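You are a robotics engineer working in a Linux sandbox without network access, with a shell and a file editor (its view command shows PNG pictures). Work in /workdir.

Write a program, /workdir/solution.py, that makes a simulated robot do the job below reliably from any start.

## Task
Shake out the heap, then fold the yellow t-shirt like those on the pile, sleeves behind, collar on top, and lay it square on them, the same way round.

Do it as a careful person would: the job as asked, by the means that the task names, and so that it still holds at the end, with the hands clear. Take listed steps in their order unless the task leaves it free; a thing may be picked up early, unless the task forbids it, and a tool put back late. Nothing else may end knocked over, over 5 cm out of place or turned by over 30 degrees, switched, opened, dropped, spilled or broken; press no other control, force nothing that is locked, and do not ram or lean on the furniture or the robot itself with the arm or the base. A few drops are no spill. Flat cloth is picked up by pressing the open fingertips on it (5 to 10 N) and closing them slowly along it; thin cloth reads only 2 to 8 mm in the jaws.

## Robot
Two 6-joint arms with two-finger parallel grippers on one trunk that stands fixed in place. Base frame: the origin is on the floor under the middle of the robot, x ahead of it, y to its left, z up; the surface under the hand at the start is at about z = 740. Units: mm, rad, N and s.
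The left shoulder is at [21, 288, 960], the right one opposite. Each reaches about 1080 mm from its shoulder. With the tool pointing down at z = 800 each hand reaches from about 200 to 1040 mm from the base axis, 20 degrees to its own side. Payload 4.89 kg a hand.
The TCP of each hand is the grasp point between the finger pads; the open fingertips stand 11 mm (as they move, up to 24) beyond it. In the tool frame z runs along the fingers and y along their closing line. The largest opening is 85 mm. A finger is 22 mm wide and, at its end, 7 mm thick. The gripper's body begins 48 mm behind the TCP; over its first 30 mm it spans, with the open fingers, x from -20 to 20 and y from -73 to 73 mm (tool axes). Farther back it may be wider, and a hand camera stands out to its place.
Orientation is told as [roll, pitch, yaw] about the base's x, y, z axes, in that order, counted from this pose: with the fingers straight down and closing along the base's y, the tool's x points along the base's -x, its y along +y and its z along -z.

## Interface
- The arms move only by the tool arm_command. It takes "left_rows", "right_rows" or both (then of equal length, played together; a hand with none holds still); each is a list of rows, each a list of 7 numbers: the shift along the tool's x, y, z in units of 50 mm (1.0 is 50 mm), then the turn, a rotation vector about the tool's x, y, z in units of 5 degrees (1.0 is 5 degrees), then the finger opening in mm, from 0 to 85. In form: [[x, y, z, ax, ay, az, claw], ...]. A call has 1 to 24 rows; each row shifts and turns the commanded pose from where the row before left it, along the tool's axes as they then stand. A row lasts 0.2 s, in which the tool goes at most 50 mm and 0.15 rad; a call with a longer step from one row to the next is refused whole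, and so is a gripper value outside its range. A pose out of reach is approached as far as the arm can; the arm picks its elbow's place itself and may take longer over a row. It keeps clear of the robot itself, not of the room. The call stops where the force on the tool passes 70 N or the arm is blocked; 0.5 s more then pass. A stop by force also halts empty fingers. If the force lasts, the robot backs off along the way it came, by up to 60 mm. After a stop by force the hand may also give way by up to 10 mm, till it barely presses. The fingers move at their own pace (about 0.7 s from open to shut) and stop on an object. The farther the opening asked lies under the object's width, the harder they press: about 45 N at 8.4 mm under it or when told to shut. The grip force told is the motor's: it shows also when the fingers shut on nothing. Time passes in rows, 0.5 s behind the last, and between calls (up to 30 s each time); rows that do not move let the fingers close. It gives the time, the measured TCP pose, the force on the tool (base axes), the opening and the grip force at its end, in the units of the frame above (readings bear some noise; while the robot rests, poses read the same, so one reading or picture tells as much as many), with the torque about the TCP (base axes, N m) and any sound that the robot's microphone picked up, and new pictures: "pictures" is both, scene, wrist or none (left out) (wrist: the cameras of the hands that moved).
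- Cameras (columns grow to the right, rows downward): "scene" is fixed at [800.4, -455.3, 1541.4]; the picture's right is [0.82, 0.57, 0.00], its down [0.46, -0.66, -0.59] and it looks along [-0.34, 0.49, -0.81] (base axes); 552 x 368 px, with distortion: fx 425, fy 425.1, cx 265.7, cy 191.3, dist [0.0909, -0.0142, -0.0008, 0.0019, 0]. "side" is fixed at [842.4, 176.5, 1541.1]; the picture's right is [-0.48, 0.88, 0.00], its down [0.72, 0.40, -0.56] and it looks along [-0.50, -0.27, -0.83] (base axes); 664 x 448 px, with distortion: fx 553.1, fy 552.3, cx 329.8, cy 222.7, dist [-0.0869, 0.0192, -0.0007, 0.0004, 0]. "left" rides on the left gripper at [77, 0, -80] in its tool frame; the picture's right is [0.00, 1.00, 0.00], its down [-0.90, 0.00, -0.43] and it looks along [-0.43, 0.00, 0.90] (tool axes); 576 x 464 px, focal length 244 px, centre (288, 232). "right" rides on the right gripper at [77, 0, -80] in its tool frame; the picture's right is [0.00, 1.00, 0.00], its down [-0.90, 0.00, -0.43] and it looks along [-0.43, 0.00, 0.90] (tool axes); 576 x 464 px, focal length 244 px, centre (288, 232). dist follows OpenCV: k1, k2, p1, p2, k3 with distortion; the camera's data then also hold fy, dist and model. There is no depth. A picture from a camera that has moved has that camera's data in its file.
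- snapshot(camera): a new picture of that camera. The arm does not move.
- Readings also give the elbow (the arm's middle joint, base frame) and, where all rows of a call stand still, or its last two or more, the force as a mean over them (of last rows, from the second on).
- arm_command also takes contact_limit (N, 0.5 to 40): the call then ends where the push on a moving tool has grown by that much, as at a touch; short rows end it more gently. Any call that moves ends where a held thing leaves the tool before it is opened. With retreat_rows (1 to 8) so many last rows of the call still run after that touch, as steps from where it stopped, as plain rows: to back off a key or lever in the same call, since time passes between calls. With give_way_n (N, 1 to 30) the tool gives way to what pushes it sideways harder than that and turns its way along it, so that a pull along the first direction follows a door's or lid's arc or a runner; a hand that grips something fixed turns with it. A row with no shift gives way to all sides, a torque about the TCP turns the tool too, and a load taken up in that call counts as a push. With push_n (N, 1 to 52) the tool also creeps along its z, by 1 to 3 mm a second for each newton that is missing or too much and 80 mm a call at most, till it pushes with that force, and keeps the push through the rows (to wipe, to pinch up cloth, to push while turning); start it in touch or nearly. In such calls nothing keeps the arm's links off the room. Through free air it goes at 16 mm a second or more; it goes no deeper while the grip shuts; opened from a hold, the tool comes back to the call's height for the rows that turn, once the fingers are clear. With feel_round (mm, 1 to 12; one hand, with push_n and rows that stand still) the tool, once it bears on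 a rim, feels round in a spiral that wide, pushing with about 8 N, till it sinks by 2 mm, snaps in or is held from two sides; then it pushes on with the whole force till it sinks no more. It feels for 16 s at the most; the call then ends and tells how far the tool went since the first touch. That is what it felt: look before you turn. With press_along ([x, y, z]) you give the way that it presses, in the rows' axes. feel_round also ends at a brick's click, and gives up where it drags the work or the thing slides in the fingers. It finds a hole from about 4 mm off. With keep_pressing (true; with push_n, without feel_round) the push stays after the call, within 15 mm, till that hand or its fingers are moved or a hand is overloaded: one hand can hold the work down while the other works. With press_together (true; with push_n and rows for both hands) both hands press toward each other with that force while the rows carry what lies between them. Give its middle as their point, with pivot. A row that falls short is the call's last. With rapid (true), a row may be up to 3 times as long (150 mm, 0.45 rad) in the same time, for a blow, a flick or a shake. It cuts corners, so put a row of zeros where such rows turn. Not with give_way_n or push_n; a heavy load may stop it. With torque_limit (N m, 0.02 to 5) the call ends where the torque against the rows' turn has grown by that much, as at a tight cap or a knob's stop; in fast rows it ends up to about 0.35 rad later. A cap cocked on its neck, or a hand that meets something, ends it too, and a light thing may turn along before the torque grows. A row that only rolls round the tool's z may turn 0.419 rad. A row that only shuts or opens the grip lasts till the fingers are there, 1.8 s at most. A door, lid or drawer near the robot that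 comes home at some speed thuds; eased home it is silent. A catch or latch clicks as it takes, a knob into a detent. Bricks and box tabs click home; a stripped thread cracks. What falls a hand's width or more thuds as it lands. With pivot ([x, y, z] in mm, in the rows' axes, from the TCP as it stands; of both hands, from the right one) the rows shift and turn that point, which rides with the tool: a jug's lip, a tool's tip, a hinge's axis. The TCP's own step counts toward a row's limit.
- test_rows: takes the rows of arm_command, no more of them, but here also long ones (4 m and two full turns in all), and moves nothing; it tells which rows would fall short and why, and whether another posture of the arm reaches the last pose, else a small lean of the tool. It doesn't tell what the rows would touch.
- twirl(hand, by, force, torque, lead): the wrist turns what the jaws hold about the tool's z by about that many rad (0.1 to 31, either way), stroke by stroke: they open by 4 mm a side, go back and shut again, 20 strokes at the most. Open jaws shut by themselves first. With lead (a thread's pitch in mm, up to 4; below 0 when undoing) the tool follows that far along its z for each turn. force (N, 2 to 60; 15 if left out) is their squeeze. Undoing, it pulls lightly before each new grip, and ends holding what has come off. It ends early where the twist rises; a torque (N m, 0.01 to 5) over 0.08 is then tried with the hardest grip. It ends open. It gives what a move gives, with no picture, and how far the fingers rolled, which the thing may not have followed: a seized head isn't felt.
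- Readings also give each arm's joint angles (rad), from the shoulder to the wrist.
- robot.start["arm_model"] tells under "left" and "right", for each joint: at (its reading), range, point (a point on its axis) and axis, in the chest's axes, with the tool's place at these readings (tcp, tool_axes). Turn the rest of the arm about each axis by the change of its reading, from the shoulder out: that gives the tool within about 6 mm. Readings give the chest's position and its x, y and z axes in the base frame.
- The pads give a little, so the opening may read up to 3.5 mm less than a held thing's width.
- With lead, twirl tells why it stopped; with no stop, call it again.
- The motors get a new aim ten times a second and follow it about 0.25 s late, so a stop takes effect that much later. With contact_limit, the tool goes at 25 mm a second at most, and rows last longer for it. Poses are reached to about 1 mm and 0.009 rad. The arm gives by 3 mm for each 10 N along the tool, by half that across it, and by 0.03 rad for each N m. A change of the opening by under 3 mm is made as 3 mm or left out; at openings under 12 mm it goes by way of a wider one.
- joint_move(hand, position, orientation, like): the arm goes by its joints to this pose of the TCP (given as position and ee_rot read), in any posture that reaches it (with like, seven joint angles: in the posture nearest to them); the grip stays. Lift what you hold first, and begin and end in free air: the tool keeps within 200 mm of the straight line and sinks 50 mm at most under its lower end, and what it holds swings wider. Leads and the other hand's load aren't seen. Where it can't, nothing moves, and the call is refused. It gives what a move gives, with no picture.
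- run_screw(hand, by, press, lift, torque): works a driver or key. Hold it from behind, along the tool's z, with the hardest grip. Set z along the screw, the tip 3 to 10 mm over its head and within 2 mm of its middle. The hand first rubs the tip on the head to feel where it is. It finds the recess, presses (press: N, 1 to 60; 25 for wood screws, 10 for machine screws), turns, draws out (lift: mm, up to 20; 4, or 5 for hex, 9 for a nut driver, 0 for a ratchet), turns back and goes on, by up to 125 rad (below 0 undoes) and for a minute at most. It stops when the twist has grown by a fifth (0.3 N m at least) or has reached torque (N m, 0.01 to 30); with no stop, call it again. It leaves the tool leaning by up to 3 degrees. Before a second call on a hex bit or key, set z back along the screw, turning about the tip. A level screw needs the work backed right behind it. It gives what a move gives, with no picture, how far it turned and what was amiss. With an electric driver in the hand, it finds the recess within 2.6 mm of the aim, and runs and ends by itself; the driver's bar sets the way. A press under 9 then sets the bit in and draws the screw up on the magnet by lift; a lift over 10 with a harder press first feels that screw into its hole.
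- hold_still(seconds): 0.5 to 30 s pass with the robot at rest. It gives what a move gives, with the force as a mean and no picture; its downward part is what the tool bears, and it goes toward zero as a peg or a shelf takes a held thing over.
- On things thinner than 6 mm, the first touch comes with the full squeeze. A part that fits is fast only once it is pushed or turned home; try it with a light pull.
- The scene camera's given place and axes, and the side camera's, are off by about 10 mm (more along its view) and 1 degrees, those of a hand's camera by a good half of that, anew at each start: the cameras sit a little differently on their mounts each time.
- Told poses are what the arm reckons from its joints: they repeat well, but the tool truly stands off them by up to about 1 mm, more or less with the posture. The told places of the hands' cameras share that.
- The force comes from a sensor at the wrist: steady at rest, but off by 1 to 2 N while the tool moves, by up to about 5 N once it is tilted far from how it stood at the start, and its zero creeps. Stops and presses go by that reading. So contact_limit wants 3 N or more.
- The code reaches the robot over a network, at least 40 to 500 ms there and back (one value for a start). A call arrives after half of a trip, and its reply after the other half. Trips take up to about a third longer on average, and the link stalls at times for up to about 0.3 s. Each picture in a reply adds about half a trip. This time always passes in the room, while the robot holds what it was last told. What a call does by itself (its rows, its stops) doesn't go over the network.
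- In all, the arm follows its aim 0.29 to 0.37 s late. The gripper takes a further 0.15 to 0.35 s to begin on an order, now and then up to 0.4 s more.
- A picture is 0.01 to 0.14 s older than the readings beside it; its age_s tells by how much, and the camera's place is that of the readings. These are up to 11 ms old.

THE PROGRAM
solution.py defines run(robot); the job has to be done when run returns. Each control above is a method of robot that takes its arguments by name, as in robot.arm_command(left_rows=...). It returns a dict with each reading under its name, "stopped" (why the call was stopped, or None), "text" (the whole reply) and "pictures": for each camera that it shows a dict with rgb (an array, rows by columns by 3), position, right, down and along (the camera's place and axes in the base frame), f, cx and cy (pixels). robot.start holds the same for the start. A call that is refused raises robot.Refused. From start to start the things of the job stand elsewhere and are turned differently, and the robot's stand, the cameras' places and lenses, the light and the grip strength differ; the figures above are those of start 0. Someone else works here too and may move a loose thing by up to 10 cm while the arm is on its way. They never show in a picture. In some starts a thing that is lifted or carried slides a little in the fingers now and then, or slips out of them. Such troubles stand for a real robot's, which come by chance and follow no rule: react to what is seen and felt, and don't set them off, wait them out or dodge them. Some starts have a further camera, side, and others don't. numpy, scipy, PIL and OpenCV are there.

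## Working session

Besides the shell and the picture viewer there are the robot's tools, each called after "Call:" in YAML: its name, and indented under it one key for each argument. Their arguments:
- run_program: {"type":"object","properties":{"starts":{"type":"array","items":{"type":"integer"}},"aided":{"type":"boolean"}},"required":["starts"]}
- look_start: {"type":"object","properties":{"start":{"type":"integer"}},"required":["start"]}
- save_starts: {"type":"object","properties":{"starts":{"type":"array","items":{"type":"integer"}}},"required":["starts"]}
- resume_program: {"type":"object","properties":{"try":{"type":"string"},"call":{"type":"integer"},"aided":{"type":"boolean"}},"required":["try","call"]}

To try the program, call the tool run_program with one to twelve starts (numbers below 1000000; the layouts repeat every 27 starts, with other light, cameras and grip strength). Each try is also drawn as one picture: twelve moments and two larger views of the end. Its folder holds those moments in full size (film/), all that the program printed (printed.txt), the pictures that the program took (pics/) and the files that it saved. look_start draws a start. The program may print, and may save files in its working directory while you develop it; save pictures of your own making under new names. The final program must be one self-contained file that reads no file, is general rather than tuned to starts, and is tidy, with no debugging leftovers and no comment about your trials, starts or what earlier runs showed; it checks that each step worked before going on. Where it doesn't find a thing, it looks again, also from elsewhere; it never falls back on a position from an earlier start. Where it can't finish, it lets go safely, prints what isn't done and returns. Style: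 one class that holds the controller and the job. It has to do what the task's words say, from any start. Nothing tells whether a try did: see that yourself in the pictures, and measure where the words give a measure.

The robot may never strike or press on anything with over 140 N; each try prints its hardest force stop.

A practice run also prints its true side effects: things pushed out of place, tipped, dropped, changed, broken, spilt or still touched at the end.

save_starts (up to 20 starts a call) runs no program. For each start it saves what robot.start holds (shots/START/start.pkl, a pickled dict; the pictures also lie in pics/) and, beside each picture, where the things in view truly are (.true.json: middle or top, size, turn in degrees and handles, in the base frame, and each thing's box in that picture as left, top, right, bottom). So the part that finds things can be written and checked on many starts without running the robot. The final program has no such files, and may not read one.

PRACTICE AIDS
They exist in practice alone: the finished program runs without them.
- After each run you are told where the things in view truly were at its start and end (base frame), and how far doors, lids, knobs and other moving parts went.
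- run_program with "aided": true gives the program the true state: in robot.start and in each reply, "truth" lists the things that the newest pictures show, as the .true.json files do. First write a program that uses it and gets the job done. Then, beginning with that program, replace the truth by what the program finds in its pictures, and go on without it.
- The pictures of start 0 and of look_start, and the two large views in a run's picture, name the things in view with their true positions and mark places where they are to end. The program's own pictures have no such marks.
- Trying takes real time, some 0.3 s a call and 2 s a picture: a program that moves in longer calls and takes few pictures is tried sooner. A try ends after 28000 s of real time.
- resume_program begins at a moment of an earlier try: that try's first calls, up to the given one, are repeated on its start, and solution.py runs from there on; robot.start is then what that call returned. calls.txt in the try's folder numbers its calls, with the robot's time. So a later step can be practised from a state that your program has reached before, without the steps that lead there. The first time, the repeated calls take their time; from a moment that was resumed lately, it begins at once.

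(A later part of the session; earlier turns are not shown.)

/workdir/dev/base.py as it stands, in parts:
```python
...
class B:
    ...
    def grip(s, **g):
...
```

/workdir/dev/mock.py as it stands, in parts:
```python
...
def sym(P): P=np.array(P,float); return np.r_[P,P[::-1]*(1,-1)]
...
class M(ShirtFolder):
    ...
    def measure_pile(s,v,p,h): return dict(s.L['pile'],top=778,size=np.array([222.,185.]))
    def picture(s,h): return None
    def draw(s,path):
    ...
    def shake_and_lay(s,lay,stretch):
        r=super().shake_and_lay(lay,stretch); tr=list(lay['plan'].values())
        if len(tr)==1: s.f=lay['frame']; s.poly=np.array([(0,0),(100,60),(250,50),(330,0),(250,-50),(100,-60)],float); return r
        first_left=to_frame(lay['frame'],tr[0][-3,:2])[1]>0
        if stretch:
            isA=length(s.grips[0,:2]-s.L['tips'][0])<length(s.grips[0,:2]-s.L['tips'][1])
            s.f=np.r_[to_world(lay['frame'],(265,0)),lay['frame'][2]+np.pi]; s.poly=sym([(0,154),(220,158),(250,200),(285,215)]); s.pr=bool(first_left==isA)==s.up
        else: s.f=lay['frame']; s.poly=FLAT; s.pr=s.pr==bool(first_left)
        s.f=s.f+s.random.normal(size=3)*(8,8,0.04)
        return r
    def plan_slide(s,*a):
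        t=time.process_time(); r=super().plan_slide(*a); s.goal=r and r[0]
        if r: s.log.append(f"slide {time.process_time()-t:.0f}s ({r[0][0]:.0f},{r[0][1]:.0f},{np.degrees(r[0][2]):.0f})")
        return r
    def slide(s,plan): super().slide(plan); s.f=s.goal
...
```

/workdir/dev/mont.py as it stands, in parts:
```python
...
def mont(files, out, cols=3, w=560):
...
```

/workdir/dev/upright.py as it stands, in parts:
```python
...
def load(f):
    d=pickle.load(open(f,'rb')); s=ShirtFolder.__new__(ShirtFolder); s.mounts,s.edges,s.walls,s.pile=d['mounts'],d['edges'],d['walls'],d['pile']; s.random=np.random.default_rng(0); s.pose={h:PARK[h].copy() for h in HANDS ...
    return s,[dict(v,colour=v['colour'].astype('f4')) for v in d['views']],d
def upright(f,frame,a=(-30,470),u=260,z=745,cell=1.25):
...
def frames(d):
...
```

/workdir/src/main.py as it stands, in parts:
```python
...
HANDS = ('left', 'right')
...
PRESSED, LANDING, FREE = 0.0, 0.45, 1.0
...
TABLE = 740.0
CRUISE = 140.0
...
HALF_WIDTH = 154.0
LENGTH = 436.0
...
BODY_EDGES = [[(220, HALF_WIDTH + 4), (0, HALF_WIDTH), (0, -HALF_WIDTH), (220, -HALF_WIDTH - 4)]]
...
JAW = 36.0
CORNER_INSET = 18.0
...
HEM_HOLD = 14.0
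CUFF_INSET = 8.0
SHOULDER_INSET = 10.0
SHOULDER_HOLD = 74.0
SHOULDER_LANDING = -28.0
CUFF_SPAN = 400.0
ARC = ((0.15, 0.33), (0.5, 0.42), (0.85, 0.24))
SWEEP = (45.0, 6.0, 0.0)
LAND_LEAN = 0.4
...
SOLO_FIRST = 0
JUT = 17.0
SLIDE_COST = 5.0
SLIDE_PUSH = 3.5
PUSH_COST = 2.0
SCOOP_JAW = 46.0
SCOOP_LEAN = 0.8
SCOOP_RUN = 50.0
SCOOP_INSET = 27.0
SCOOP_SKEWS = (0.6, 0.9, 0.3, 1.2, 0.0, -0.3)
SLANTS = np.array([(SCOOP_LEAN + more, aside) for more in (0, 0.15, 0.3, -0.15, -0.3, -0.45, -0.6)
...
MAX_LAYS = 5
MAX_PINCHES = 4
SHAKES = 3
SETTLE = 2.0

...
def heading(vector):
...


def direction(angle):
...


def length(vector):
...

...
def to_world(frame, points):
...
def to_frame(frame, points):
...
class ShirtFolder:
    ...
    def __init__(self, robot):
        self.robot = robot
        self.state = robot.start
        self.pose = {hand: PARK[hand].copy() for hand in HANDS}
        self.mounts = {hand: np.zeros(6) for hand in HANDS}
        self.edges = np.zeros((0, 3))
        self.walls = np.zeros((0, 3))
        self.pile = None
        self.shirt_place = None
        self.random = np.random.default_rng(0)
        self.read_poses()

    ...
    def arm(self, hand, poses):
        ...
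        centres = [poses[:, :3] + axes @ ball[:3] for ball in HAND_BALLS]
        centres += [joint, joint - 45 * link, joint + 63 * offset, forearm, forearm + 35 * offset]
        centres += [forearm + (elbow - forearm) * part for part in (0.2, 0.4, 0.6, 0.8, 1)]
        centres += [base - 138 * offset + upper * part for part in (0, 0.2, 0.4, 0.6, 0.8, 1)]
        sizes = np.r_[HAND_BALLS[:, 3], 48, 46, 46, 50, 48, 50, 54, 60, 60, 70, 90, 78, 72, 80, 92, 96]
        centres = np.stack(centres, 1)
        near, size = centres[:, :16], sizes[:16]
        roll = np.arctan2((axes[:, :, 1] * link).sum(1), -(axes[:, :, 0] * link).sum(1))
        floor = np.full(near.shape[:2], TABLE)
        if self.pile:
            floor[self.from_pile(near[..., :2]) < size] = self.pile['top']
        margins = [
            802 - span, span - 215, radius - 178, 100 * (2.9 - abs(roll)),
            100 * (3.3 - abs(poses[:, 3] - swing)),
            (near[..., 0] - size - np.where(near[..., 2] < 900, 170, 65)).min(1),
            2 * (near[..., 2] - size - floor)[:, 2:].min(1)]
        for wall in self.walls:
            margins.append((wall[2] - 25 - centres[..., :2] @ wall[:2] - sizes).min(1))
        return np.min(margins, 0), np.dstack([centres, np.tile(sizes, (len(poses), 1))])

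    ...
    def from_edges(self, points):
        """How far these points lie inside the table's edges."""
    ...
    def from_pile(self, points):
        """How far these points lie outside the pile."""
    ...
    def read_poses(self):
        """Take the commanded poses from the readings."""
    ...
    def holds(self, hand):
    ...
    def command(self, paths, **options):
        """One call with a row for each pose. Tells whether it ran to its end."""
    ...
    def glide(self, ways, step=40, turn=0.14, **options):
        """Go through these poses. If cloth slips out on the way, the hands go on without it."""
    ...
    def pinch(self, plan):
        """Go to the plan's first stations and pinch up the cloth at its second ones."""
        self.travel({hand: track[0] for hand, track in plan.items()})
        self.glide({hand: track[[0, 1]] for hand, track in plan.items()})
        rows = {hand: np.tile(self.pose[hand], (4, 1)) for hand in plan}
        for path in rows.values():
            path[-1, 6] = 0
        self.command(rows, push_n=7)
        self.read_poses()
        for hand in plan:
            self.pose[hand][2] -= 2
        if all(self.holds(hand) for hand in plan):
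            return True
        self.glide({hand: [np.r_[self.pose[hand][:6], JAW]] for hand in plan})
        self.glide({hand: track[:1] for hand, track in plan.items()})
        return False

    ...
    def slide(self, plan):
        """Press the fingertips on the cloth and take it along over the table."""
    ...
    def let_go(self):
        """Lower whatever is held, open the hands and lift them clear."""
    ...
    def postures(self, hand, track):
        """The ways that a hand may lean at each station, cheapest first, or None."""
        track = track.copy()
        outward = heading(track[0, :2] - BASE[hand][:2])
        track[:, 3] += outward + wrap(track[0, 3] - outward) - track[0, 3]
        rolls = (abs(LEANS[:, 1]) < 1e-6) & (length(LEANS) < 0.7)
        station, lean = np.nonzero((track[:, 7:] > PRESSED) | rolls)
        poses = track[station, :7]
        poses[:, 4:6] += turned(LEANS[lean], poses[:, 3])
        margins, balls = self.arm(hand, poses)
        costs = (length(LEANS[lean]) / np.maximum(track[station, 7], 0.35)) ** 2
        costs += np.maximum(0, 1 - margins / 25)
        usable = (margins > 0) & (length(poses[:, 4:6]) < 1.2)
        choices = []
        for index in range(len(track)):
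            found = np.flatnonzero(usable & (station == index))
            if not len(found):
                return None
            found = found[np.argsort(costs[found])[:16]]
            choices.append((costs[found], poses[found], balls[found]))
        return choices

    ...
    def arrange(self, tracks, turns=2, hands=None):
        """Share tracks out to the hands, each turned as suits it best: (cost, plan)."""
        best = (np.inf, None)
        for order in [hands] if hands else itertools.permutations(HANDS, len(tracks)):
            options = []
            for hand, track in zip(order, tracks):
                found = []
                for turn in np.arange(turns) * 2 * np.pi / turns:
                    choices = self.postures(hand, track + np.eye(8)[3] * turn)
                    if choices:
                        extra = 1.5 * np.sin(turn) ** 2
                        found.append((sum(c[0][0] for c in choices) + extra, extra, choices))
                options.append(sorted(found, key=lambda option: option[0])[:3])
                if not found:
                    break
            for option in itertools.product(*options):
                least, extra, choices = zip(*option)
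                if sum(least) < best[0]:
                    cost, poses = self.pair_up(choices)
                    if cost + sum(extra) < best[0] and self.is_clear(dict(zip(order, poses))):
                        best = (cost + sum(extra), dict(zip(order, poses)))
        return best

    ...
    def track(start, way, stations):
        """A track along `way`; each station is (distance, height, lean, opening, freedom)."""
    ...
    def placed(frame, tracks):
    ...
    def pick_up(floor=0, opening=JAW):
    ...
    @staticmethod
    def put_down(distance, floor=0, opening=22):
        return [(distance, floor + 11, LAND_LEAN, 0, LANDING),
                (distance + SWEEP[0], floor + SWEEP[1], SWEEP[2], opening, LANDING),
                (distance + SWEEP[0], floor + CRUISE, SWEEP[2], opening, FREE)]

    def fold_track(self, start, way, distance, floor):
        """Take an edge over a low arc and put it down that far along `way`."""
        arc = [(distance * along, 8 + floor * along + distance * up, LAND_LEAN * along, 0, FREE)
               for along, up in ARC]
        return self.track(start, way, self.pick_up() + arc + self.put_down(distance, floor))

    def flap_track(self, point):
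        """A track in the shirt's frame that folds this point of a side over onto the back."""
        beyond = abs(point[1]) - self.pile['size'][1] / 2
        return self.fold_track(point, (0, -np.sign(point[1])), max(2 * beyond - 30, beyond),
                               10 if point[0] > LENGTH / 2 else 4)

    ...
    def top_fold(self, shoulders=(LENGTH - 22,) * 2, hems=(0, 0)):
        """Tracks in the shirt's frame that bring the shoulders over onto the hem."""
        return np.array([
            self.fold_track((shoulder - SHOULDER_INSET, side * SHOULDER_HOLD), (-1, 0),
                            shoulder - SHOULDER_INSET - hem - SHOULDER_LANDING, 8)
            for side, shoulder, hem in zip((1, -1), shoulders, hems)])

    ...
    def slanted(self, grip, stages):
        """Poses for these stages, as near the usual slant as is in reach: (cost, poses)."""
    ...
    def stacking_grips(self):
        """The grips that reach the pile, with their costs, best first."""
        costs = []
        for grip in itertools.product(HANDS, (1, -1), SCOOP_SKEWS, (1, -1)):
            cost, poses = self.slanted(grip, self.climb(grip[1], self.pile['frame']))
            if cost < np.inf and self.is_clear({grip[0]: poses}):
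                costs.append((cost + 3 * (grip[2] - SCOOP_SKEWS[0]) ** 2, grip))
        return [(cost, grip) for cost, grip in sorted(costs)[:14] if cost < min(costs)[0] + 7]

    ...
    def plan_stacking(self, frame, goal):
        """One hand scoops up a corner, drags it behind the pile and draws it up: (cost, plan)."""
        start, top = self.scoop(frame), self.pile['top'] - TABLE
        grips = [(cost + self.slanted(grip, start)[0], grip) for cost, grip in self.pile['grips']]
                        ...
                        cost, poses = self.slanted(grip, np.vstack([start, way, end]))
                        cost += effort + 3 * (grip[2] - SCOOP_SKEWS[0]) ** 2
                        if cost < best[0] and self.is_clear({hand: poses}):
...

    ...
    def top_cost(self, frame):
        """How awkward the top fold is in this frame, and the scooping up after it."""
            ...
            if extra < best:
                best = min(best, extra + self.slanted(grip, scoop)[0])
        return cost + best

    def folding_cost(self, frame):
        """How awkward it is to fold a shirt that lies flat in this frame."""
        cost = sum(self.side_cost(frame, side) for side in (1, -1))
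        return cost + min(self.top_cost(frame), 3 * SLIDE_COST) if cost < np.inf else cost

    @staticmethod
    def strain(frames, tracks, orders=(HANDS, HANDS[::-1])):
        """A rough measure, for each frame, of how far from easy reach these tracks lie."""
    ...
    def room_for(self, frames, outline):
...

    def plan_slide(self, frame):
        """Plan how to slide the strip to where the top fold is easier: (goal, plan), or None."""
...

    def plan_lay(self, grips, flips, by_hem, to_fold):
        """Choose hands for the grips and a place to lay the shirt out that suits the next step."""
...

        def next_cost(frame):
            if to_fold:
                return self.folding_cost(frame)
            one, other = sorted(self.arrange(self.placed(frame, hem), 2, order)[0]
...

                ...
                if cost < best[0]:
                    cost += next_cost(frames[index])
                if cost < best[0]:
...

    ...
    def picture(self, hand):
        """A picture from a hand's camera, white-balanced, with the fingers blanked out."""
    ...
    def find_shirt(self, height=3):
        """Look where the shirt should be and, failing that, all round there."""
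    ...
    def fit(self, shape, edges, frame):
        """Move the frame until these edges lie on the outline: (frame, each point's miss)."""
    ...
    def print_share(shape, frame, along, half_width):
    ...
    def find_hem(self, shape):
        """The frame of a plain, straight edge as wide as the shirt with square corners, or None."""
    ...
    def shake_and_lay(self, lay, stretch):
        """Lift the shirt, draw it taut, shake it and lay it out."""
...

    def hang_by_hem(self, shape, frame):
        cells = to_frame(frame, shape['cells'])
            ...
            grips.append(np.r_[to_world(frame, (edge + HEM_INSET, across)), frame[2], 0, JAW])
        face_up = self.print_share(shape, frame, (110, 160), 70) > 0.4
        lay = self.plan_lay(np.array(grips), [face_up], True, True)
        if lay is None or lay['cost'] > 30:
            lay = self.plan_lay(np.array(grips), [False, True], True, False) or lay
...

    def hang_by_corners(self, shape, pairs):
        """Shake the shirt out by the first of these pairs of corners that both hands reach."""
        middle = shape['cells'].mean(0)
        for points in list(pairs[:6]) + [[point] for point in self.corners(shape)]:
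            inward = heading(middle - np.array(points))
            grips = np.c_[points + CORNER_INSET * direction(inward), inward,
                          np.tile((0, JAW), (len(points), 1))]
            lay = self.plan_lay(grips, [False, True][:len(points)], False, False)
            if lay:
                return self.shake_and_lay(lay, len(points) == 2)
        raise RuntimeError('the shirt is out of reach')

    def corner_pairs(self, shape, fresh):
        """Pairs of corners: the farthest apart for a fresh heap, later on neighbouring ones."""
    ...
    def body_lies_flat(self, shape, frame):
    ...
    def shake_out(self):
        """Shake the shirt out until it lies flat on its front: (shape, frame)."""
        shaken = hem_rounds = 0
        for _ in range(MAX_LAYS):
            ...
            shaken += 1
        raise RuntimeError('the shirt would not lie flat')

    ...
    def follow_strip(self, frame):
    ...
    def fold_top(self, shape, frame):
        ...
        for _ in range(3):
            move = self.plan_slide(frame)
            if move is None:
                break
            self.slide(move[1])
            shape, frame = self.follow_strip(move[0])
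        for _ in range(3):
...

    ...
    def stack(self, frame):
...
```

```bash
cd /workdir; cp src/main.py src/main_040.py; python3 - <<'E'
import re
p='src/main.py'; s=open(p).read()
def rep(a,b,n=1):
    global s
    assert s.count(a)==n,(s.count(a),a); s=s.replace(a,b)
# fingers against the pile
rep("""        floor = np.full(near.shape[:2], TABLE)
        if self.pile:""","""        floor = np.full(near.shape[:2], TABLE)
        floor[:, :2] = 0
        if self.pile:""")
rep("2 * (near[..., 2] - size - floor)[:, 2:].min(1)]","2 * (near[..., 2] - size - floor).min(1)]")
# pinch retries
rep("""        self.glide({hand: track[[0, 1]] for hand, track in plan.items()})
        rows = {hand: np.tile(self.pose[hand], (4, 1)) for hand in plan}
        for path in rows.values():
            path[-1, 6] = 0
        self.command(rows, push_n=7)
        self.read_poses()
        for hand in plan:
            self.pose[hand][2] -= 2
        if all(self.holds(hand) for hand in plan):
            return True
""","""        empty = {hand: track[[0, 1]] for hand, track in plan.items()}
        for _ in range(PINCH_TRIES):
            self.glide(empty)
            rows = {hand: np.tile(self.pose[hand], (4, 1)) for hand in empty}
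            for path in rows.values():
                path[-1, 6] = 0
            self.command(rows, push_n=7)
            self.read_poses()
            for hand in plan:
                self.pose[hand][2] -= 2
            empty = {hand: np.array([self.pose[hand], plan[hand][1], plan[hand][1], plan[hand][1]])
                     for hand in plan if not self.holds(hand)}
            if not empty:
                return True
            for way in empty.values():
                way[:3, 2] += 20
""")
rep("MAX_PINCHES = 4\n","MAX_PINCHES = 4\nPINCH_TRIES = 3\n")
# hem flaps further
rep("""        return self.fold_track(point, (0, -np.sign(point[1])), max(2 * beyond - 30, beyond),
                               10 if point[0] > LENGTH / 2 else 4)""","""        slack, floor = (SLEEVE_SLACK, 10) if point[0] > LENGTH / 2 else (HEM_SLACK, 4)
        return self.fold_track(point, (0, -np.sign(point[1])), max(2 * beyond - slack, beyond), floor)""")
rep("CUFF_INSET = 8.0\n","CUFF_INSET = 8.0\nSLEEVE_SLACK = 30.0\nHEM_SLACK = 18.0\n")
rep("SCOOP_SKEWS = (0.6, 0.9, 0.3, 1.2, 0.0, -0.3)","SCOOP_SKEWS = (0.6, 0.9, 0.3, 1.2, 0.0, 1.5, -0.3, -0.6, -0.9)")
rep("PUSH_COST = 2.0","PUSH_COST = 6.0")
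rep("""                costs.append((cost + 3 * (grip[2] - SCOOP_SKEWS[0]) ** 2, grip))
        return [(cost, grip) for cost, grip in sorted(costs)[:14] if cost < min(costs)[0] + 7]""",
"""                costs.append((cost + SKEW_COST * (grip[2] - SCOOP_SKEWS[0]) ** 2, grip))
        corners = [[entry for entry in sorted(costs) if entry[1][:2] == corner][:8]
                   for corner in itertools.product(HANDS, (1, -1))]
        return sorted(entry for entries in corners for entry in entries
                      if entry[0] < min(costs)[0] + 10)""")
rep("cost += effort + 3 * (grip[2] - SCOOP_SKEWS[0]) ** 2","cost += effort + SKEW_COST * (grip[2] - SCOOP_SKEWS[0]) ** 2")
rep("SCOOP_JAW = 46.0\n","SKEW_COST = 2.0\nSCOOP_JAW = 46.0\n")
# turn over by the cuffs
rep("""        face_up = self.print_share(shape, frame, (110, 160), 70) > 0.4
        lay = self.plan_lay(np.array(grips), [face_up], True, True)
""","""        lay = self.plan_lay(np.array(grips), [self.lies_face_up(shape, frame)], True, True)
""")
rep("""    def hang_by_hem(self, shape, frame):""","""    def lies_face_up(self, shape, frame):
        return self.print_share(shape, frame, (110, 160), 70) > 0.4

    def hang_by_hem(self, shape, frame):""")
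rep("""    def hang_by_corners(self, shape, pairs):
        \"\"\"Shake the shirt out by the first of these pairs of corners that both hands reach.\"\"\"
        middle = shape['cells'].mean(0)
        for points in list(pairs[:6]) + [[point] for point in self.corners(shape)]:
            inward = heading(middle - np.array(points))
            grips = np.c_[points + CORNER_INSET * direction(inward), inward,
                          np.tile((0, JAW), (len(points), 1))]
            lay = self.plan_lay(grips, [False, True][:len(points)], False, False)
            if lay:
                return self.shake_and_lay(lay, len(points) == 2)
        raise RuntimeError('the shirt is out of reach')
""","""    def hang_by(self, shape, points, flips):
        \"\"\"Shake the shirt out by these points of its outline, if they are in reach.\"\"\"
        inward = heading(shape['cells'].mean(0) - np.array(points))
        grips = np.c_[points + CORNER_INSET * direction(inward), inward,
                      np.tile((0, JAW), (len(points), 1))]
        lay = self.plan_lay(grips, flips, False, False)
        return lay is not None and self.shake_and_lay(lay, len(points) == 2) is not None

    def hang_by_cuffs(self, shape, frame):
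        return self.hang_by(shape, to_world(frame, self.cuffs(shape, frame)[::-1]),
                            [self.lies_face_up(shape, frame)])

    def hang_by_corners(self, shape, fresh):
        \"\"\"Shake the shirt out by the best pair of corners in reach, or else by one corner.\"\"\"
        for points in self.corner_pairs(shape, fresh)[:6] + list(self.corners(shape)[:, None]):
            if self.hang_by(shape, points, [False, True][:len(points)]):
                return
        raise RuntimeError('the shirt is out of reach')
""")
a=s.index("        shaken = hem_rounds = 0"); b=s.index("        raise RuntimeError('the shirt would not lie flat')")
s=s[:a]+"""        done = []
        for _ in range(MAX_LAYS):
            shape = self.find_shirt()
            frame = self.find_hem(shape)
            if frame is not None and done and self.body_lies_flat(shape, frame):
                frame = self.fit(shape, BODY_EDGES, frame)[0]
                cuffs = self.cuffs(shape, frame)
                if self.folding_cost(frame) < np.inf and abs(cuffs[:, 1]).min() > HALF_WIDTH + 18:
                    return shape, frame
            ways = [self.hang_by_hem, self.hang_by_cuffs] if frame is not None else []
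            if ways and (done[-3:] == [ways[0]] * 3
                         or self.lies_face_up(shape, frame) and ways[1] not in done[-1:]):
                ways.reverse()
            done.append(next((way for way in ways if way(shape, frame)), None))
            if done[-1] is None:
                self.hang_by_corners(shape, len(done) == 1)
"""+s[b:]
open(p,'w').write(s)
p='dev/mock.py'; s=open(p).read()
rep("""            isA=length(s.grips[0,:2]-s.L['tips'][0])<length(s.grips[0,:2]-s.L['tips'][1])
            s.f=np.r_[to_world(lay['frame'],(265,0)),lay['frame'][2]+np.pi]; s.poly=sym([(0,154),(220,158),(250,200),(285,215)]); s.pr=bool(first_left==isA)==s.up
""","""            isA=length(s.grips[0,:2]-s.L['tips'][0])<length(s.grips[0,:2]-s.L['tips'][1])
            s.pr=bool(first_left==isA)==s.up if len(s.poly)==6 else s.pr==bool(first_left)
            s.f=np.r_[to_world(lay['frame'],(265,0)),lay['frame'][2]+np.pi]; s.poly=sym([(0,154),(220,158),(250,200),(285,215)])
""")
open(p,'w').write(s)
E
(OMP_NUM_THREADS=1 python3 dev/mock.py 0 2 9 13 18 21 > tmp/ma.txt 2>&1 &  OMP_NUM_THREADS=1 python3 dev/mock.py 1 4 5 12 19 20 7 > tmp/mb.txt 2>&1; wait); cat tmp/ma.txt tmp/mb.txt
```

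```text
0 True sim 234 low 2 2c 8s 1 (485,-350,70) | 2c 1s 3 (535,25,270) | 2HF 9s 5 (385,-175,0) | f2 | f2 | f2 | stack 1s 7 ('right', -1, 1.5, -1) lean 0.6 far 310 push 0 spin 196
0 False sim 196 low 2 2c 8s 1 (485,-350,70) | 2HF 10s 6 (385,-175,0) | f2 | f2 | f2 | stack 1s 7 ('right', -1, 1.5, -1) lean 0.6 far 334 push 0 spin 198
Not done: the shirt would not lie flat
2 True sim 199 low 5 2c 1s 12 (785,400,170) | 2c 1s 13 (610,500,270) | 2HF 9s 31 (810,375,180) | 2H 6s 15 (385,375,0) | 2c 1s 12 (610,500,270) | 2HF 8s 31 (810,375,180) | 2H 7s 15 (385,375,0)
2 False sim 227 low 5 2c 1s 12 (785,400,170) | 2HF 4s 29 (385,375,0) | f2 | f1 | f1 | slide 2s (388,320,-11) | f2 | stack 0s 7 ('left', -1, -0.9, -1) lean 0.8 far 411 push 0 spin 79
9 True sim 212 low 4 2c 3s 8 (510,500,270) | 2HF 10s 18 (735,325,170) | f2 | f1 | f1 | f2 | stack 0s 8 ('left', -1, -0.9, 1) lean 0.7 far 293 push 36 spin 109
9 False sim 248 low 4 2c 2s 8 (510,500,270) | 2c 2s 14 (710,400,180) | 2HF 5s 27 (360,425,350) | f2 | f1 | f1 | f2 | stack 0s 6 ('left', -1, -0.9, -1) lean 0.8 far 312 push 0 spin 68
13 True sim 246 low 4 2c 4s 2 (485,425,270) | 2c 2s 14 (835,150,190) | 2HF 5s 8 (435,200,350) | f2 | f1 | f1 | f2 | stack 0s 6 ('left', 1, 1.5, -1) lean 0.4 far 504 push 0 spin 165
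13 False sim 195 low -1 2c 4s 2 (485,425,270) | 2HF 10s 9 (685,-25,110) | f2 | f2 | f2 | stack 0s 8 ('left', -1, -0.9, 1) lean 0.3 far 138 push 0 spin 75
Not done: a fold is out of reach
18 True sim 157 low 6 2c 2s 7 (510,500,270) | 2HF 12s 26 (735,325,170) | f2 | f1 | f1 | fNone
Not done: the shirt would not lie flat
18 False sim 196 low 6 2c 2s 7 (510,500,270) | 2c 2s 14 (710,400,170) | 2HF 6s 32 (360,500,330) | 2H 2s 13 (710,325,160) | 2c 2s 10 (710,400,170) | 2HF 6s 32 (360,500,330) | 2H 2s 13 (710,325,160)
21 True sim 230 low 2 2c 2s 8 (560,500,270) | 2HF 11s 28 (760,375,180) | f2 | f1 | f1 | slide 2s (766,375,170) | f2 | stack 0s 7 ('left', -1, -0.9, 1) lean 0.8 far 176 push 15 spin 117
21 False sim 268 low 5 2c 2s 8 (560,500,270) | 2c 2s 14 (735,400,180) | 2HF 6s 29 (335,375,0) | f2 | f1 | f1 | slide 2s (333,251,1) | f2 | stack 0s 7 ('left', 1, 0.6, -1) lean 0.8 far 810 push 74 spin 121
1 True sim 234 low 14 2c 5s 1 (560,-325,80) | 2c 7s 4 (610,-325,110) | 2HF 9s 3 (385,-75,350) | f2 | f2 | f2 | stack 0s 3 ('right', -1, 1.2, -1) lean 0.7 far 436 push 0 spin 173
1 False sim 193 low 9 2c 4s 1 (560,-325,80) | 2HF 10s 4 (385,-75,350) | f2 | f2 | f2 | stack 0s 3 ('right', -1, 1.2, -1) lean 0.7 far 423 push 0 spin 173
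4 True sim 284 low 1 2c 7s 12 (860,-25,220) | 2HF 5s 26 (785,-300,100) | 2HF 0s NONE | 2H 0s NONE | 2c 6s 14 (860,-25,220) | 2HF 4s 26 (785,-300,100) | f2 | f2 | slide 3s (540,-238,52) | f2 | stack 0s 7 ('right', -1, 0.3, -1) lean 0.6 far 497 push 19 spin 198
4 False sim 243 low 1 2c 7s 12 (860,-25,220) | 2c 4s 15 (585,-275,50) | 2HF 5s 25 (860,50,230) | f2 | f1 | f1 | f2 | stack 0s 1 ('right', -1, 0.6, -1) lean 0.8 far 279 push 0 spin 13
5 True sim 191 low -4 2c 3s 11 (760,25,220) | 2HF 4s 7 (460,-150,20) | f2 | f2 | f2 | stack 0s 5 ('right', -1, 0.9, 1) lean 0.5 far 278 push 0 spin 138
5 False sim 237 low -2 2c 3s 11 (760,25,220) | 2c 3s 6 (760,-225,110) | 2HF 10s 7 (460,-150,20) | f2 | f2 | f2 | stack 0s 4 ('right', -1, -0.3, -1) lean 0.8 far 292 push 0 spin 135
12 True sim 230 low 5 2c 6s 1 (510,-350,80) | 2c 1s 3 (510,25,270) | 2HF 10s 5 (360,-100,350) | f2 | f2 | f2 | stack 0s 3 ('right', -1, 1.2, -1) lean 0.8 far 309 push 0 spin 158
12 False sim 196 low 6 2c 6s 1 (510,-350,80) | 2HF 9s 5 (385,-175,0) | f2 | f2 | f2 | stack 0s 3 ('right', -1, 1.2, -1) lean 0.8 far 243 push 0 spin 169
19 True sim 224 low 3 2c 3s 13 (835,-100,220) | 2HF 5s 20 (560,-325,40) | f2 | f1 | f1 | slide 4s (489,-265,37) | f2 | stack 0s 6 ('right', -1, 0.0, -1) lean 0.8 far 393 push 0 spin 153
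19 False sim 241 low 3 2c 3s 13 (835,-100,220) | 2c 4s 13 (610,-325,50) | 2HF 5s 22 (860,-25,230) | f2 | f1 | f1 | f2 | stack 0s 2 ('right', -1, 0.0, -1) lean 0.8 far 127 push 0 spin 11
20 True sim 230 low 2 2c 3s 12 (885,-50,200) | 2c 2s 8 (785,-250,110) | 2HF 9s 10 (710,75,260) | f2 | f2 | f2 | stack 0s 2 ('right', -1, 0.3, -1) lean 0.8 far 353 push 0 spin 34
20 False sim 197 low 10 2c 3s 12 (885,-50,200) | 2HF 4s 11 (485,-150,10) | f2 | f2 | f2 | stack 0s 6 ('right', -1, -0.6, -1) lean 0.8 far 472 push 0 spin 147
7 True sim 183 low 9 2c 3s 1 (560,150,260) | 2HF 9s 3 (785,-25,180) | f2 | f2 | f2 | stack 0s 1 ('right', -1, 0.9, -1) lean 0.7 far 167 push 0 spin 6
7 False sim 219 low 9 2c 3s 1 (560,150,260) | 2c 3s 1 (560,150,270) | 2HF 8s 3 (785,-25,180) | f2 | f2 | f2 | stack 0s 1 ('right', -1, 0.9, -1) lean 0.7 far 167 push 0 spin 14
```

```bash
cd /workdir; python3 - <<'E'
import sys; sys.path.insert(0,'dev'); from mont import mont
mont(['tmp/m18T.png','tmp/m02F.png','tmp/m09F.png','tmp/m21F.png','tmp/m04T.png','tmp/m13T.png'],'tmp/v.jpg',3,600)
E
```

```text
(no output)
```

View /workdir/tmp/v.jpg

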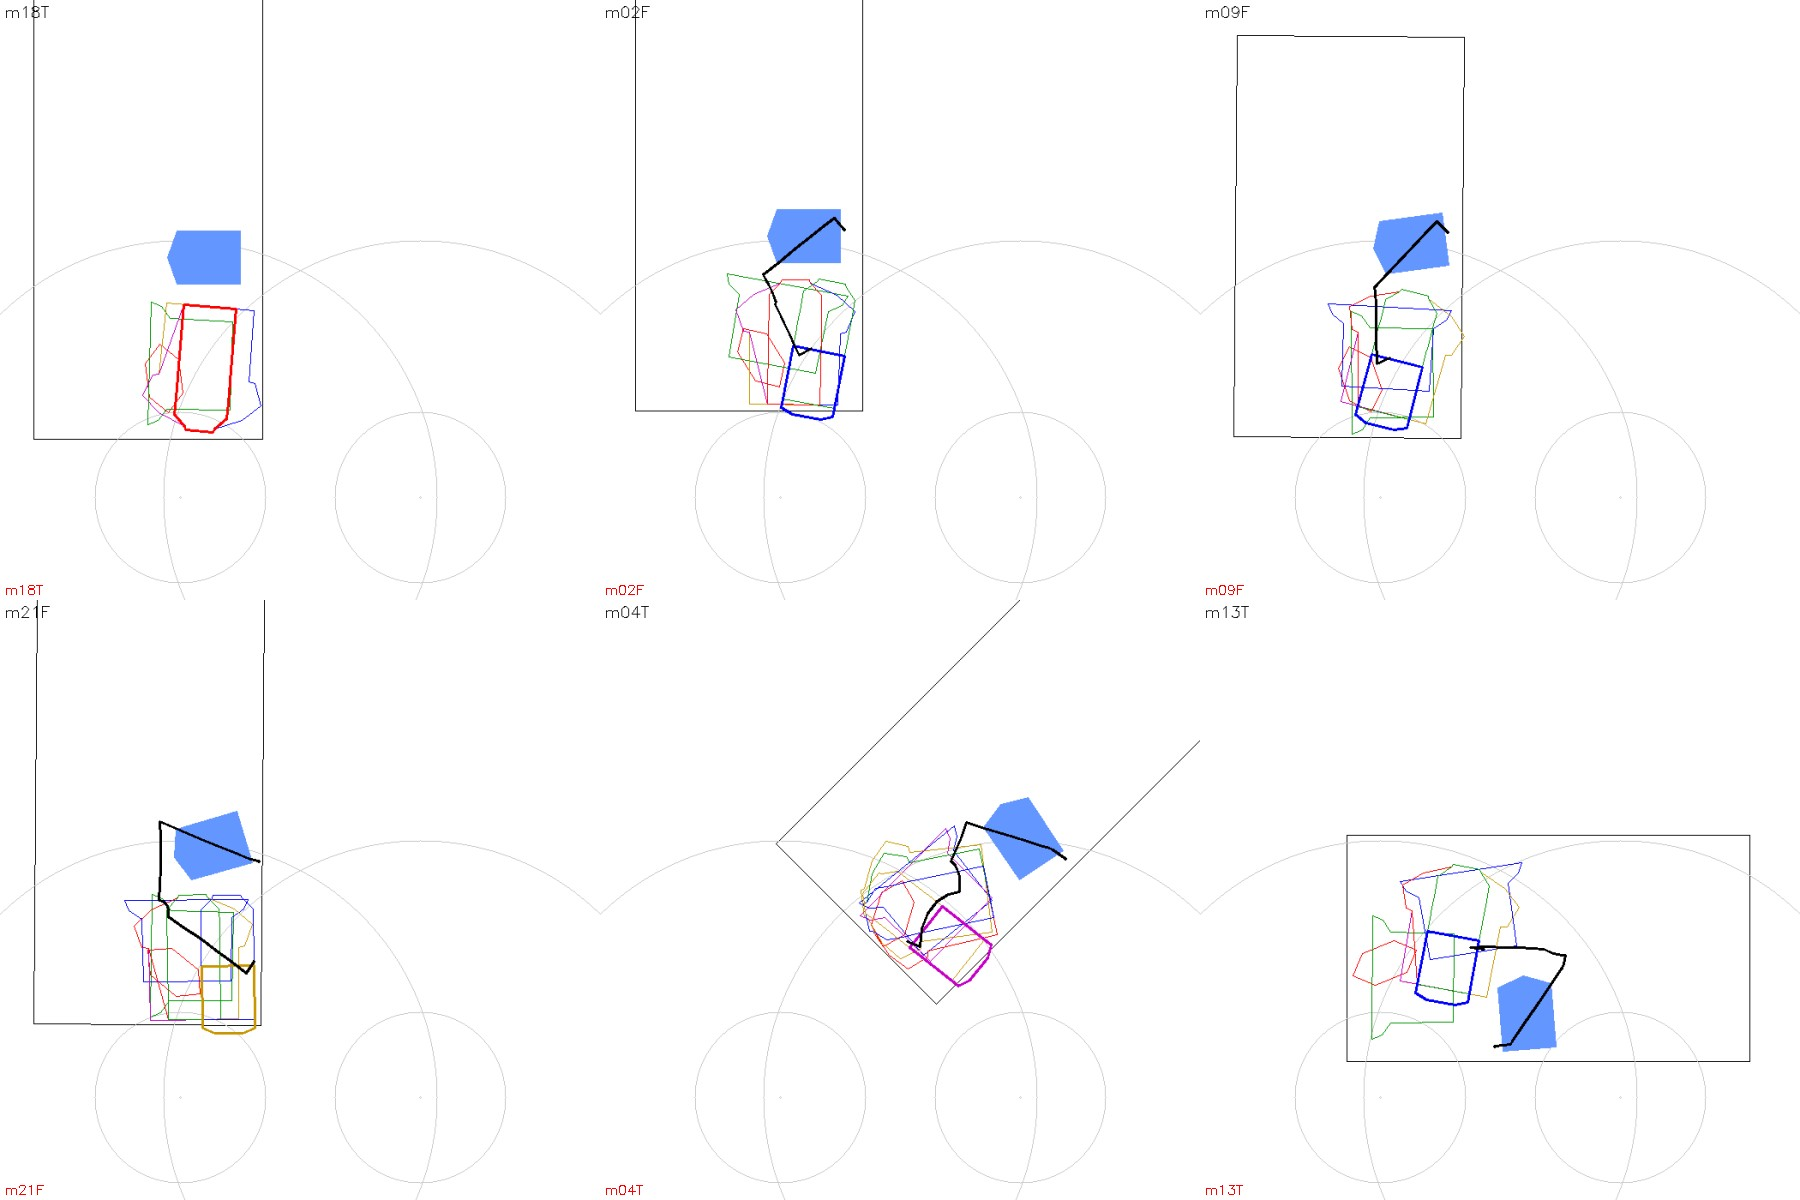

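```bash
cd /workdir; python3 - <<'E'
p='src/main.py'; s=open(p).read()
def rep(a,b,n=1):
    global s
    assert s.count(a)==n,(s.count(a),a); s=s.replace(a,b)
rep("""        return cost + min(self.top_cost(frame), 3 * SLIDE_COST) if cost < np.inf else cost
""","""        return cost + self.plan_slide(frame, 6)[0] if cost < limit else np.inf
""")
rep("def folding_cost(self, frame):","def folding_cost(self, frame, limit=np.inf):")
rep("""                best = min(best, extra + self.slanted(grip, scoop)[0])
        return cost + best
""","""                best = min(best, extra + self.slanted(grip, scoop)[0])
        overhang = -self.from_edges(to_world(frame, [(-40, 70), (-40, -70)])).min()
        return cost + best + max(0, overhang / 12)
""")
a=s.index("    def plan_slide(self, frame):"); b=s.index("    def plan_lay(")
s=s[:a]+'''    def plan_slide(self, frame, tries=150):
        """Where to slide the strip, if anywhere, to ease the top fold: (cost, goal, plan)."""
        best = (self.top_cost(frame), frame, None)
        if best[0] < SLIDE_COST + 2:
            return best
        half, presses = self.pile['size'][1] / 2, np.array([(28, 0), (LENGTH - 45, 0)])
        outline = [(0, half), (LENGTH, half), (LENGTH, -half), (0, -half)]
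        shifts = np.array([-270, -210, -160, -120, -90, -60, -30, 0])
        shifts = np.union1d(shifts, -shifts)
        moves = np.stack(np.meshgrid(shifts, shifts, np.radians(range(-70, 71, 10))), -1)
        middle = np.r_[to_world(frame, (LENGTH / 2, 0)), frame[2]]
        ways = middle + moves.reshape(-1, 1, 3) * np.linspace(0, 1, 4)[:, None]
        ways[..., :2] = to_world(ways, (-LENGTH / 2, 0))
        fold = self.top_fold()
        ways = ways[self.from_pile(to_world(ways[:, -1:], fold[:, -1, :2])).min(1) > 40]
        for stage in (3, 2):
            ways = ways[self.room_for(ways[:, stage], outline) > 5]
        steps = to_frame(frame, to_world(ways[:, -1:], presses)) - presses
        sizes = SLIDE_COST + length(steps).max(1) / 80
        for index in np.argsort(sizes + self.strain(ways[:, -1], fold[:, [1, 5]]))[:tries]:
            way = ways[index, [0, 0, 1, 2, 3, 3]]
            cost = sizes[index] + (self.top_cost(way[-1]) if sizes[index] < best[0] else np.inf)
            if cost < best[0]:
                extra, plan = self.arrange([
                    np.c_[to_world(way, press), TABLE + np.array([CRUISE, 12, 12, 12, 12, 110]),
                          way[:, 2], np.tile((0, 0, 12, 0.6), (6, 1))] for press in presses], 4)
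                if cost + extra / 2 < best[0]:
                    best = (cost + extra / 2, way[-1], plan)
        return best

'''+s[b:]
rep("""        def next_cost(frame):
            if to_fold:
                return self.folding_cost(frame)""","""        def next_cost(frame, limit):
            if to_fold:
                return self.folding_cost(frame, limit)""")
rep("cost += next_cost(frames[index])","cost += next_cost(frames[index], best[0] - cost)")
rep("""            move = self.plan_slide(frame)
            if move is None:
                break
            self.slide(move[1])
            shape, frame = self.follow_strip(move[0])""","""            _, goal, plan = self.plan_slide(frame)
            if plan is None:
                break
            self.slide(plan)
            shape, frame = self.follow_strip(goal)""")
rep("if lay is None or lay['cost'] > 30:","if lay is None:")
rep("SWEEP = (45.0, 6.0, 0.0)","SWEEP = 45.0\nSHOULDER_SWEEP = 34.0")
rep("""    def put_down(distance, floor=0, opening=22):
        return [(distance, floor + 11, LAND_LEAN, 0, LANDING),
                (distance + SWEEP[0], floor + SWEEP[1], SWEEP[2], opening, LANDING),
                (distance + SWEEP[0], floor + CRUISE, SWEEP[2], opening, FREE)]

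    def fold_track(self, start, way, distance, floor):""","""    def put_down(distance, floor=0, sweep=SWEEP):
        return [(distance, floor + 11, LAND_LEAN, 0, LANDING),
                (distance + sweep, floor + 6, 0, 22, LANDING),
                (distance + sweep, floor + CRUISE, 0, 22, FREE)]

    def fold_track(self, start, way, distance, floor, sweep=SWEEP):""")
rep("self.pick_up() + arc + self.put_down(distance, floor))","self.pick_up() + arc + self.put_down(distance, floor, sweep))")
rep("shoulder - SHOULDER_INSET - hem - SHOULDER_LANDING, 8)","shoulder - SHOULDER_INSET - hem - SHOULDER_LANDING, 8, SHOULDER_SWEEP)")
open(p,'w').write(s)
p='dev/mock.py'; s=open(p).read()
rep("""        t=time.process_time(); r=super().plan_slide(*a); s.goal=r and r[0]
        if r: s.log.append(f"slide {time.process_time()-t:.0f}s ({r[0][0]:.0f},{r[0][1]:.0f},{np.degrees(r[0][2]):.0f})")
""","""        t=time.process_time(); r=super().plan_slide(*a); s.goal=r[1]
        if r[2] and len(a)==1: s.log.append(f"slide {time.process_time()-t:.0f}s {r[0]:.0f} ({r[1][0]:.0f},{r[1][1]:.0f},{np.degrees(r[1][2]):.0f})")
""")
open(p,'w').write(s)
E
cat > dev/mockall.sh <<'E'
#!/bin/bash
cd /workdir; a=(); b=(); i=0; for n in "$@"; do if ((i++%2)); then a+=($n); else b+=($n); fi; done
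OMP_NUM_THREADS=1 python3 dev/mock.py "${a[@]}" > tmp/ma.txt 2>&1 & OMP_NUM_THREADS=1 python3 dev/mock.py "${b[@]}" > tmp/mb.txt 2>&1; wait; cat tmp/ma.txt tmp/mb.txt
E
chmod +x dev/mockall.sh; dev/mockall.sh 2 9 18 21 4 19 13 0
```

```text
9 True sim 211 low 4 2c 2s 8 (510,500,270) | 2HF 22s 18 (735,325,170) | f2 | f1 | f1 | f2 | stack 0s 8 ('left', -1, -0.9, 1) lean 0.7 far 293 push 36 spin 109
9 False sim 249 low 4 2c 2s 8 (510,500,270) | 2c 1s 14 (710,400,180) | 2HF 12s 27 (335,425,350) | f2 | f1 | f1 | f2 | stack 0s 6 ('left', -1, -0.9, -1) lean 0.8 far 335 push 0 spin 68
Not done: the way is not clear
21 True sim 204 low 5 2c 2s 8 (560,500,270) | 2HF 15s 24 (785,350,170) | 2HF 7s 26 (785,350,170) | f2 | f1 | f1 | f2
21 False sim 267 low 5 2c 2s 8 (560,500,270) | 2c 1s 14 (735,400,180) | 2HF 8s 30 (335,375,0) | f2 | f1 | f1 | slide 2s 16 (333,251,1) | f2 | stack 0s 7 ('left', 1, 0.6, -1) lean 0.8 far 810 push 74 spin 121
19 True sim 223 low 3 2c 2s 13 (835,-100,220) | 2HF 9s 22 (560,-325,40) | f2 | f1 | f1 | slide 3s 10 (489,-235,37) | f2 | stack 0s 5 ('right', -1, 0.0, -1) lean 0.8 far 356 push 0 spin 153
19 False sim 240 low 3 2c 3s 13 (835,-100,220) | 2c 3s 13 (610,-325,50) | 2HF 10s 22 (860,-25,230) | f2 | f1 | f1 | f2 | stack 0s 2 ('right', -1, 0.0, -1) lean 0.8 far 127 push 0 spin 11
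0 True sim 234 low 2 2c 8s 1 (485,-350,70) | 2c 1s 3 (535,25,270) | 2HF 10s 5 (385,-175,0) | f2 | f2 | f2 | stack 1s 7 ('right', -1, 1.5, -1) lean 0.6 far 310 push 0 spin 196
0 False sim 195 low 2 2c 8s 1 (485,-350,70) | 2HF 16s 6 (385,-175,0) | f2 | f2 | f2 | stack 1s 7 ('right', -1, 1.5, -1) lean 0.6 far 334 push 0 spin 198
2 True sim 264 low 5 2c 1s 12 (785,400,170) | 2c 1s 13 (610,500,270) | 2HF 10s 30 (385,375,0) | f2 | f1 | f1 | slide 2s 15 (379,274,-2) | f2 | stack 0s 7 ('left', -1, -0.9, -1) lean 0.8 far 438 push 0 spin 88
2 False sim 226 low 5 2c 1s 12 (785,400,170) | 2HF 4s 28 (385,375,0) | f2 | f1 | f1 | slide 2s 14 (388,320,-11) | f2 | stack 0s 7 ('left', -1, -0.9, -1) lean 0.8 far 411 push 0 spin 79
18 True sim 285 low 3 2c 2s 7 (510,500,270) | 2HF 20s 26 (735,400,170) | 2HF 7s 28 (735,400,170) | 2HF 7s 28 (735,400,170) | f2 | f1 | f1 | f2 | stack 0s 6 ('left', -1, -0.6, 1) lean 0.8 far 198 push 58 spin 99
18 False sim 249 low 5 2c 2s 7 (510,500,270) | 2c 1s 14 (710,400,170) | 2HF 12s 31 (360,500,330) | f1 | f1 | f2 | f2 | stack 0s 4 ('left', -1, -0.3, -1) lean 0.8 far 288 push 0 spin 62
4 True sim 266 low 1 2c 5s 12 (860,-25,220) | 2HF 6s 25 (785,-300,100) | 2HF 0s NONE | 2H 0s NONE | 2c 5s 14 (860,-25,220) | 2HF 6s 25 (785,-300,100) | f2 | f2 | f2 | stack 0s 5 ('right', -1, 0.6, -1) lean 0.8 far 623 push 23 spin 133
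4 False sim 243 low 1 2c 6s 12 (860,-25,220) | 2c 4s 15 (585,-275,50) | 2HF 10s 24 (860,50,230) | f2 | f1 | f1 | f2 | stack 0s 1 ('right', -1, 0.6, -1) lean 0.8 far 279 push 0 spin 13
13 True sim 246 low 4 2c 4s 2 (485,425,270) | 2c 2s 14 (835,150,190) | 2HF 5s 8 (435,200,350) | f2 | f1 | f1 | f2 | stack 0s 6 ('left', 1, 1.5, -1) lean 0.4 far 504 push 0 spin 165
13 False sim 195 low -1 2c 4s 2 (485,425,270) | 2HF 11s 9 (685,-25,110) | f2 | f2 | f2 | stack 1s 8 ('left', -1, -0.9, 1) lean 0.3 far 138 push 0 spin 75
```

```bash
cd /workdir; python3 - <<'E'
p='src/main.py'; s=open(p).read()
def rep(a,b,n=1):
    global s
    assert s.count(a)==n,(s.count(a),a); s=s.replace(a,b)
rep("""        floor = np.full(near.shape[:2], TABLE)
        floor[:, :2] = 0
        if self.pile:
            floor[self.from_pile(near[..., :2]) < size] = self.pile['top']
""","")
rep("""            2 * (near[..., 2] - size - floor).min(1)]
""","""            2 * (near[..., 2] - size - TABLE)[:, 2:].min(1)]
        if self.pile:
            clear = np.maximum(near[..., 2] - self.pile['top'], self.from_pile(near[..., :2]))
            margins.append(2 * (clear - size).min(1))
""")
rep("usable = (margins > 0) &","usable = (margins > self.reserve) &")
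rep("        self.shirt_place = None\n        self.random","        self.shirt_place = None\n        self.reserve = 0\n        self.random")
a=s.index("        def next_cost(frame, limit):"); b=s.index("        best = (np.inf, None)\n        for hands in itertools.permutations(HANDS, len(grips)):")
s=s[:a]+"""        def next_cost(frame, limit):
            \"\"\"The cost of the next step, with reach in reserve as the shirt lands a little off.\"\"\"
            self.reserve = RESERVE
            if to_fold:
                cost = self.folding_cost(frame, limit)
            else:
                one, other = sorted(self.arrange(self.placed(frame, hem), 2, order)[0]
                                    for order in (HANDS, HANDS[::-1]))
                cost = 2 * one + min(2 * other, 2 * SLIDE_COST)
            self.reserve = 0
            return cost

"""+s[b:]
rep("JUT = 17.0\n","JUT = 17.0\nRESERVE = 12.0\n")
open(p,'w').write(s)
p='dev/upright.py'; s=open(p).read(); rep("s.random=","s.reserve=0; s.random="); open(p,'w').write(s)
p='dev/mock.py'; s=open(p).read(); rep("    def picture(s,h)","    def let_go(s): traceback.print_exc(limit=-4)\n    def picture(s,h)"); open(p,'w').write(s)
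E
dev/mockall.sh 2 9 18 21 4 19 13 0
```

```text
9 True sim 210 low 4 2c 3s 8 (510,500,270) | 2HF 28s 19 (735,325,170) | f2 | f1 | f1 | f2 | stack 0s 8 ('left', -1, -0.9, 1) lean 0.7 far 293 push 36 spin 109
9 False sim 249 low 4 2c 3s 8 (510,500,270) | 2c 2s 14 (710,400,180) | 2HF 15s 27 (335,425,350) | f2 | f1 | f1 | f2 | stack 0s 6 ('left', -1, -0.9, -1) lean 0.8 far 335 push 0 spin 68
21 True sim 246 low -2 2c 2s 8 (560,500,270) | 2HF 19s 29 (785,350,170) | 2HF 10s 31 (785,350,170) | f2 | f1 | f1 | f2 | stack 0s 8 ('left', -1, -0.9, 1) lean 0.8 far 260 push 10 spin 119
21 False sim 267 low 5 2c 2s 8 (560,500,270) | 2c 2s 14 (735,400,180) | 2HF 10s 30 (335,375,0) | f2 | f1 | f1 | slide 2s 16 (333,251,1) | f2 | stack 0s 7 ('left', 1, 0.6, -1) lean 0.8 far 810 push 74 spin 121
19 True sim 213 low -6 2c 3s 13 (835,-100,220) | 2HF 11s 22 (585,-350,50) | f2 | f1 | f1 | f2 | stack 0s 5 ('right', -1, 0.0, -1) lean 0.8 far 434 push 0 spin 163
19 False sim 240 low 3 2c 3s 13 (835,-100,220) | 2c 4s 13 (610,-325,50) | 2HF 11s 22 (860,-25,230) | f2 | f1 | f1 | f2 | stack 0s 2 ('right', -1, 0.0, -1) lean 0.8 far 127 push 0 spin 11
0 True sim 234 low 2 2c 8s 1 (485,-350,70) | 2c 1s 3 (535,25,270) | 2HF 11s 5 (385,-175,0) | f2 | f2 | f2 | stack 1s 7 ('right', -1, 1.5, -1) lean 0.6 far 310 push 0 spin 196
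0 False sim 195 low 2 2c 8s 1 (485,-350,70) | 2HF 17s 6 (385,-175,0) | f2 | f2 | f2 | stack 1s 7 ('right', -1, 1.5, -1) lean 0.6 far 334 push 0 spin 198
2 True sim 264 low 5 2c 1s 12 (785,400,170) | 2c 1s 13 (610,500,270) | 2HF 12s 30 (385,375,0) | f2 | f1 | f1 | slide 2s 15 (379,274,-2) | f2 | stack 0s 7 ('left', -1, -0.9, -1) lean 0.8 far 438 push 0 spin 88
2 False sim 226 low 5 2c 1s 12 (785,400,170) | 2HF 5s 28 (385,375,0) | f2 | f1 | f1 | slide 2s 14 (388,320,-11) | f2 | stack 0s 7 ('left', -1, -0.9, -1) lean 0.8 far 411 push 0 spin 79
18 True sim 285 low 3 2c 2s 7 (510,500,270) | 2HF 25s 28 (735,400,170) | 2HF 9s 30 (735,400,170) | 2HF 9s 30 (735,400,170) | f2 | f1 | f1 | f2 | stack 0s 6 ('left', -1, -0.6, 1) lean 0.8 far 198 push 58 spin 99
18 False sim 249 low 5 2c 2s 7 (510,500,270) | 2c 2s 14 (710,400,170) | 2HF 14s 31 (360,500,330) | f1 | f1 | f2 | f2 | stack 0s 4 ('left', -1, -0.3, -1) lean 0.8 far 288 push 0 spin 62
4 True sim 227 low 5 2c 7s 12 (860,-25,220) | 2HF 6s 27 (560,-250,40) | f2 | f1 | f1 | slide 3s 13 (503,-220,47) | f2 | stack 0s 7 ('right', -1, 0.0, 1) lean 0.8 far 546 push 89 spin 178
4 False sim 243 low 1 2c 7s 12 (860,-25,220) | 2c 4s 15 (585,-275,50) | 2HF 11s 25 (860,50,230) | f2 | f1 | f1 | f2 | stack 0s 1 ('right', -1, 0.6, -1) lean 0.8 far 279 push 0 spin 13
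13 True sim 246 low 4 2c 4s 2 (485,425,270) | 2c 2s 14 (835,150,190) | 2HF 5s 8 (435,200,350) | f2 | f1 | f1 | f2 | stack 0s 6 ('left', 1, 1.5, -1) lean 0.4 far 504 push 0 spin 165
13 False sim 195 low -1 2c 4s 2 (485,425,270) | 2HF 13s 9 (685,-25,110) | f2 | f2 | f2 | stack 0s 8 ('left', -1, -0.9, 1) lean 0.3 far 138 push 0 spin 75
```

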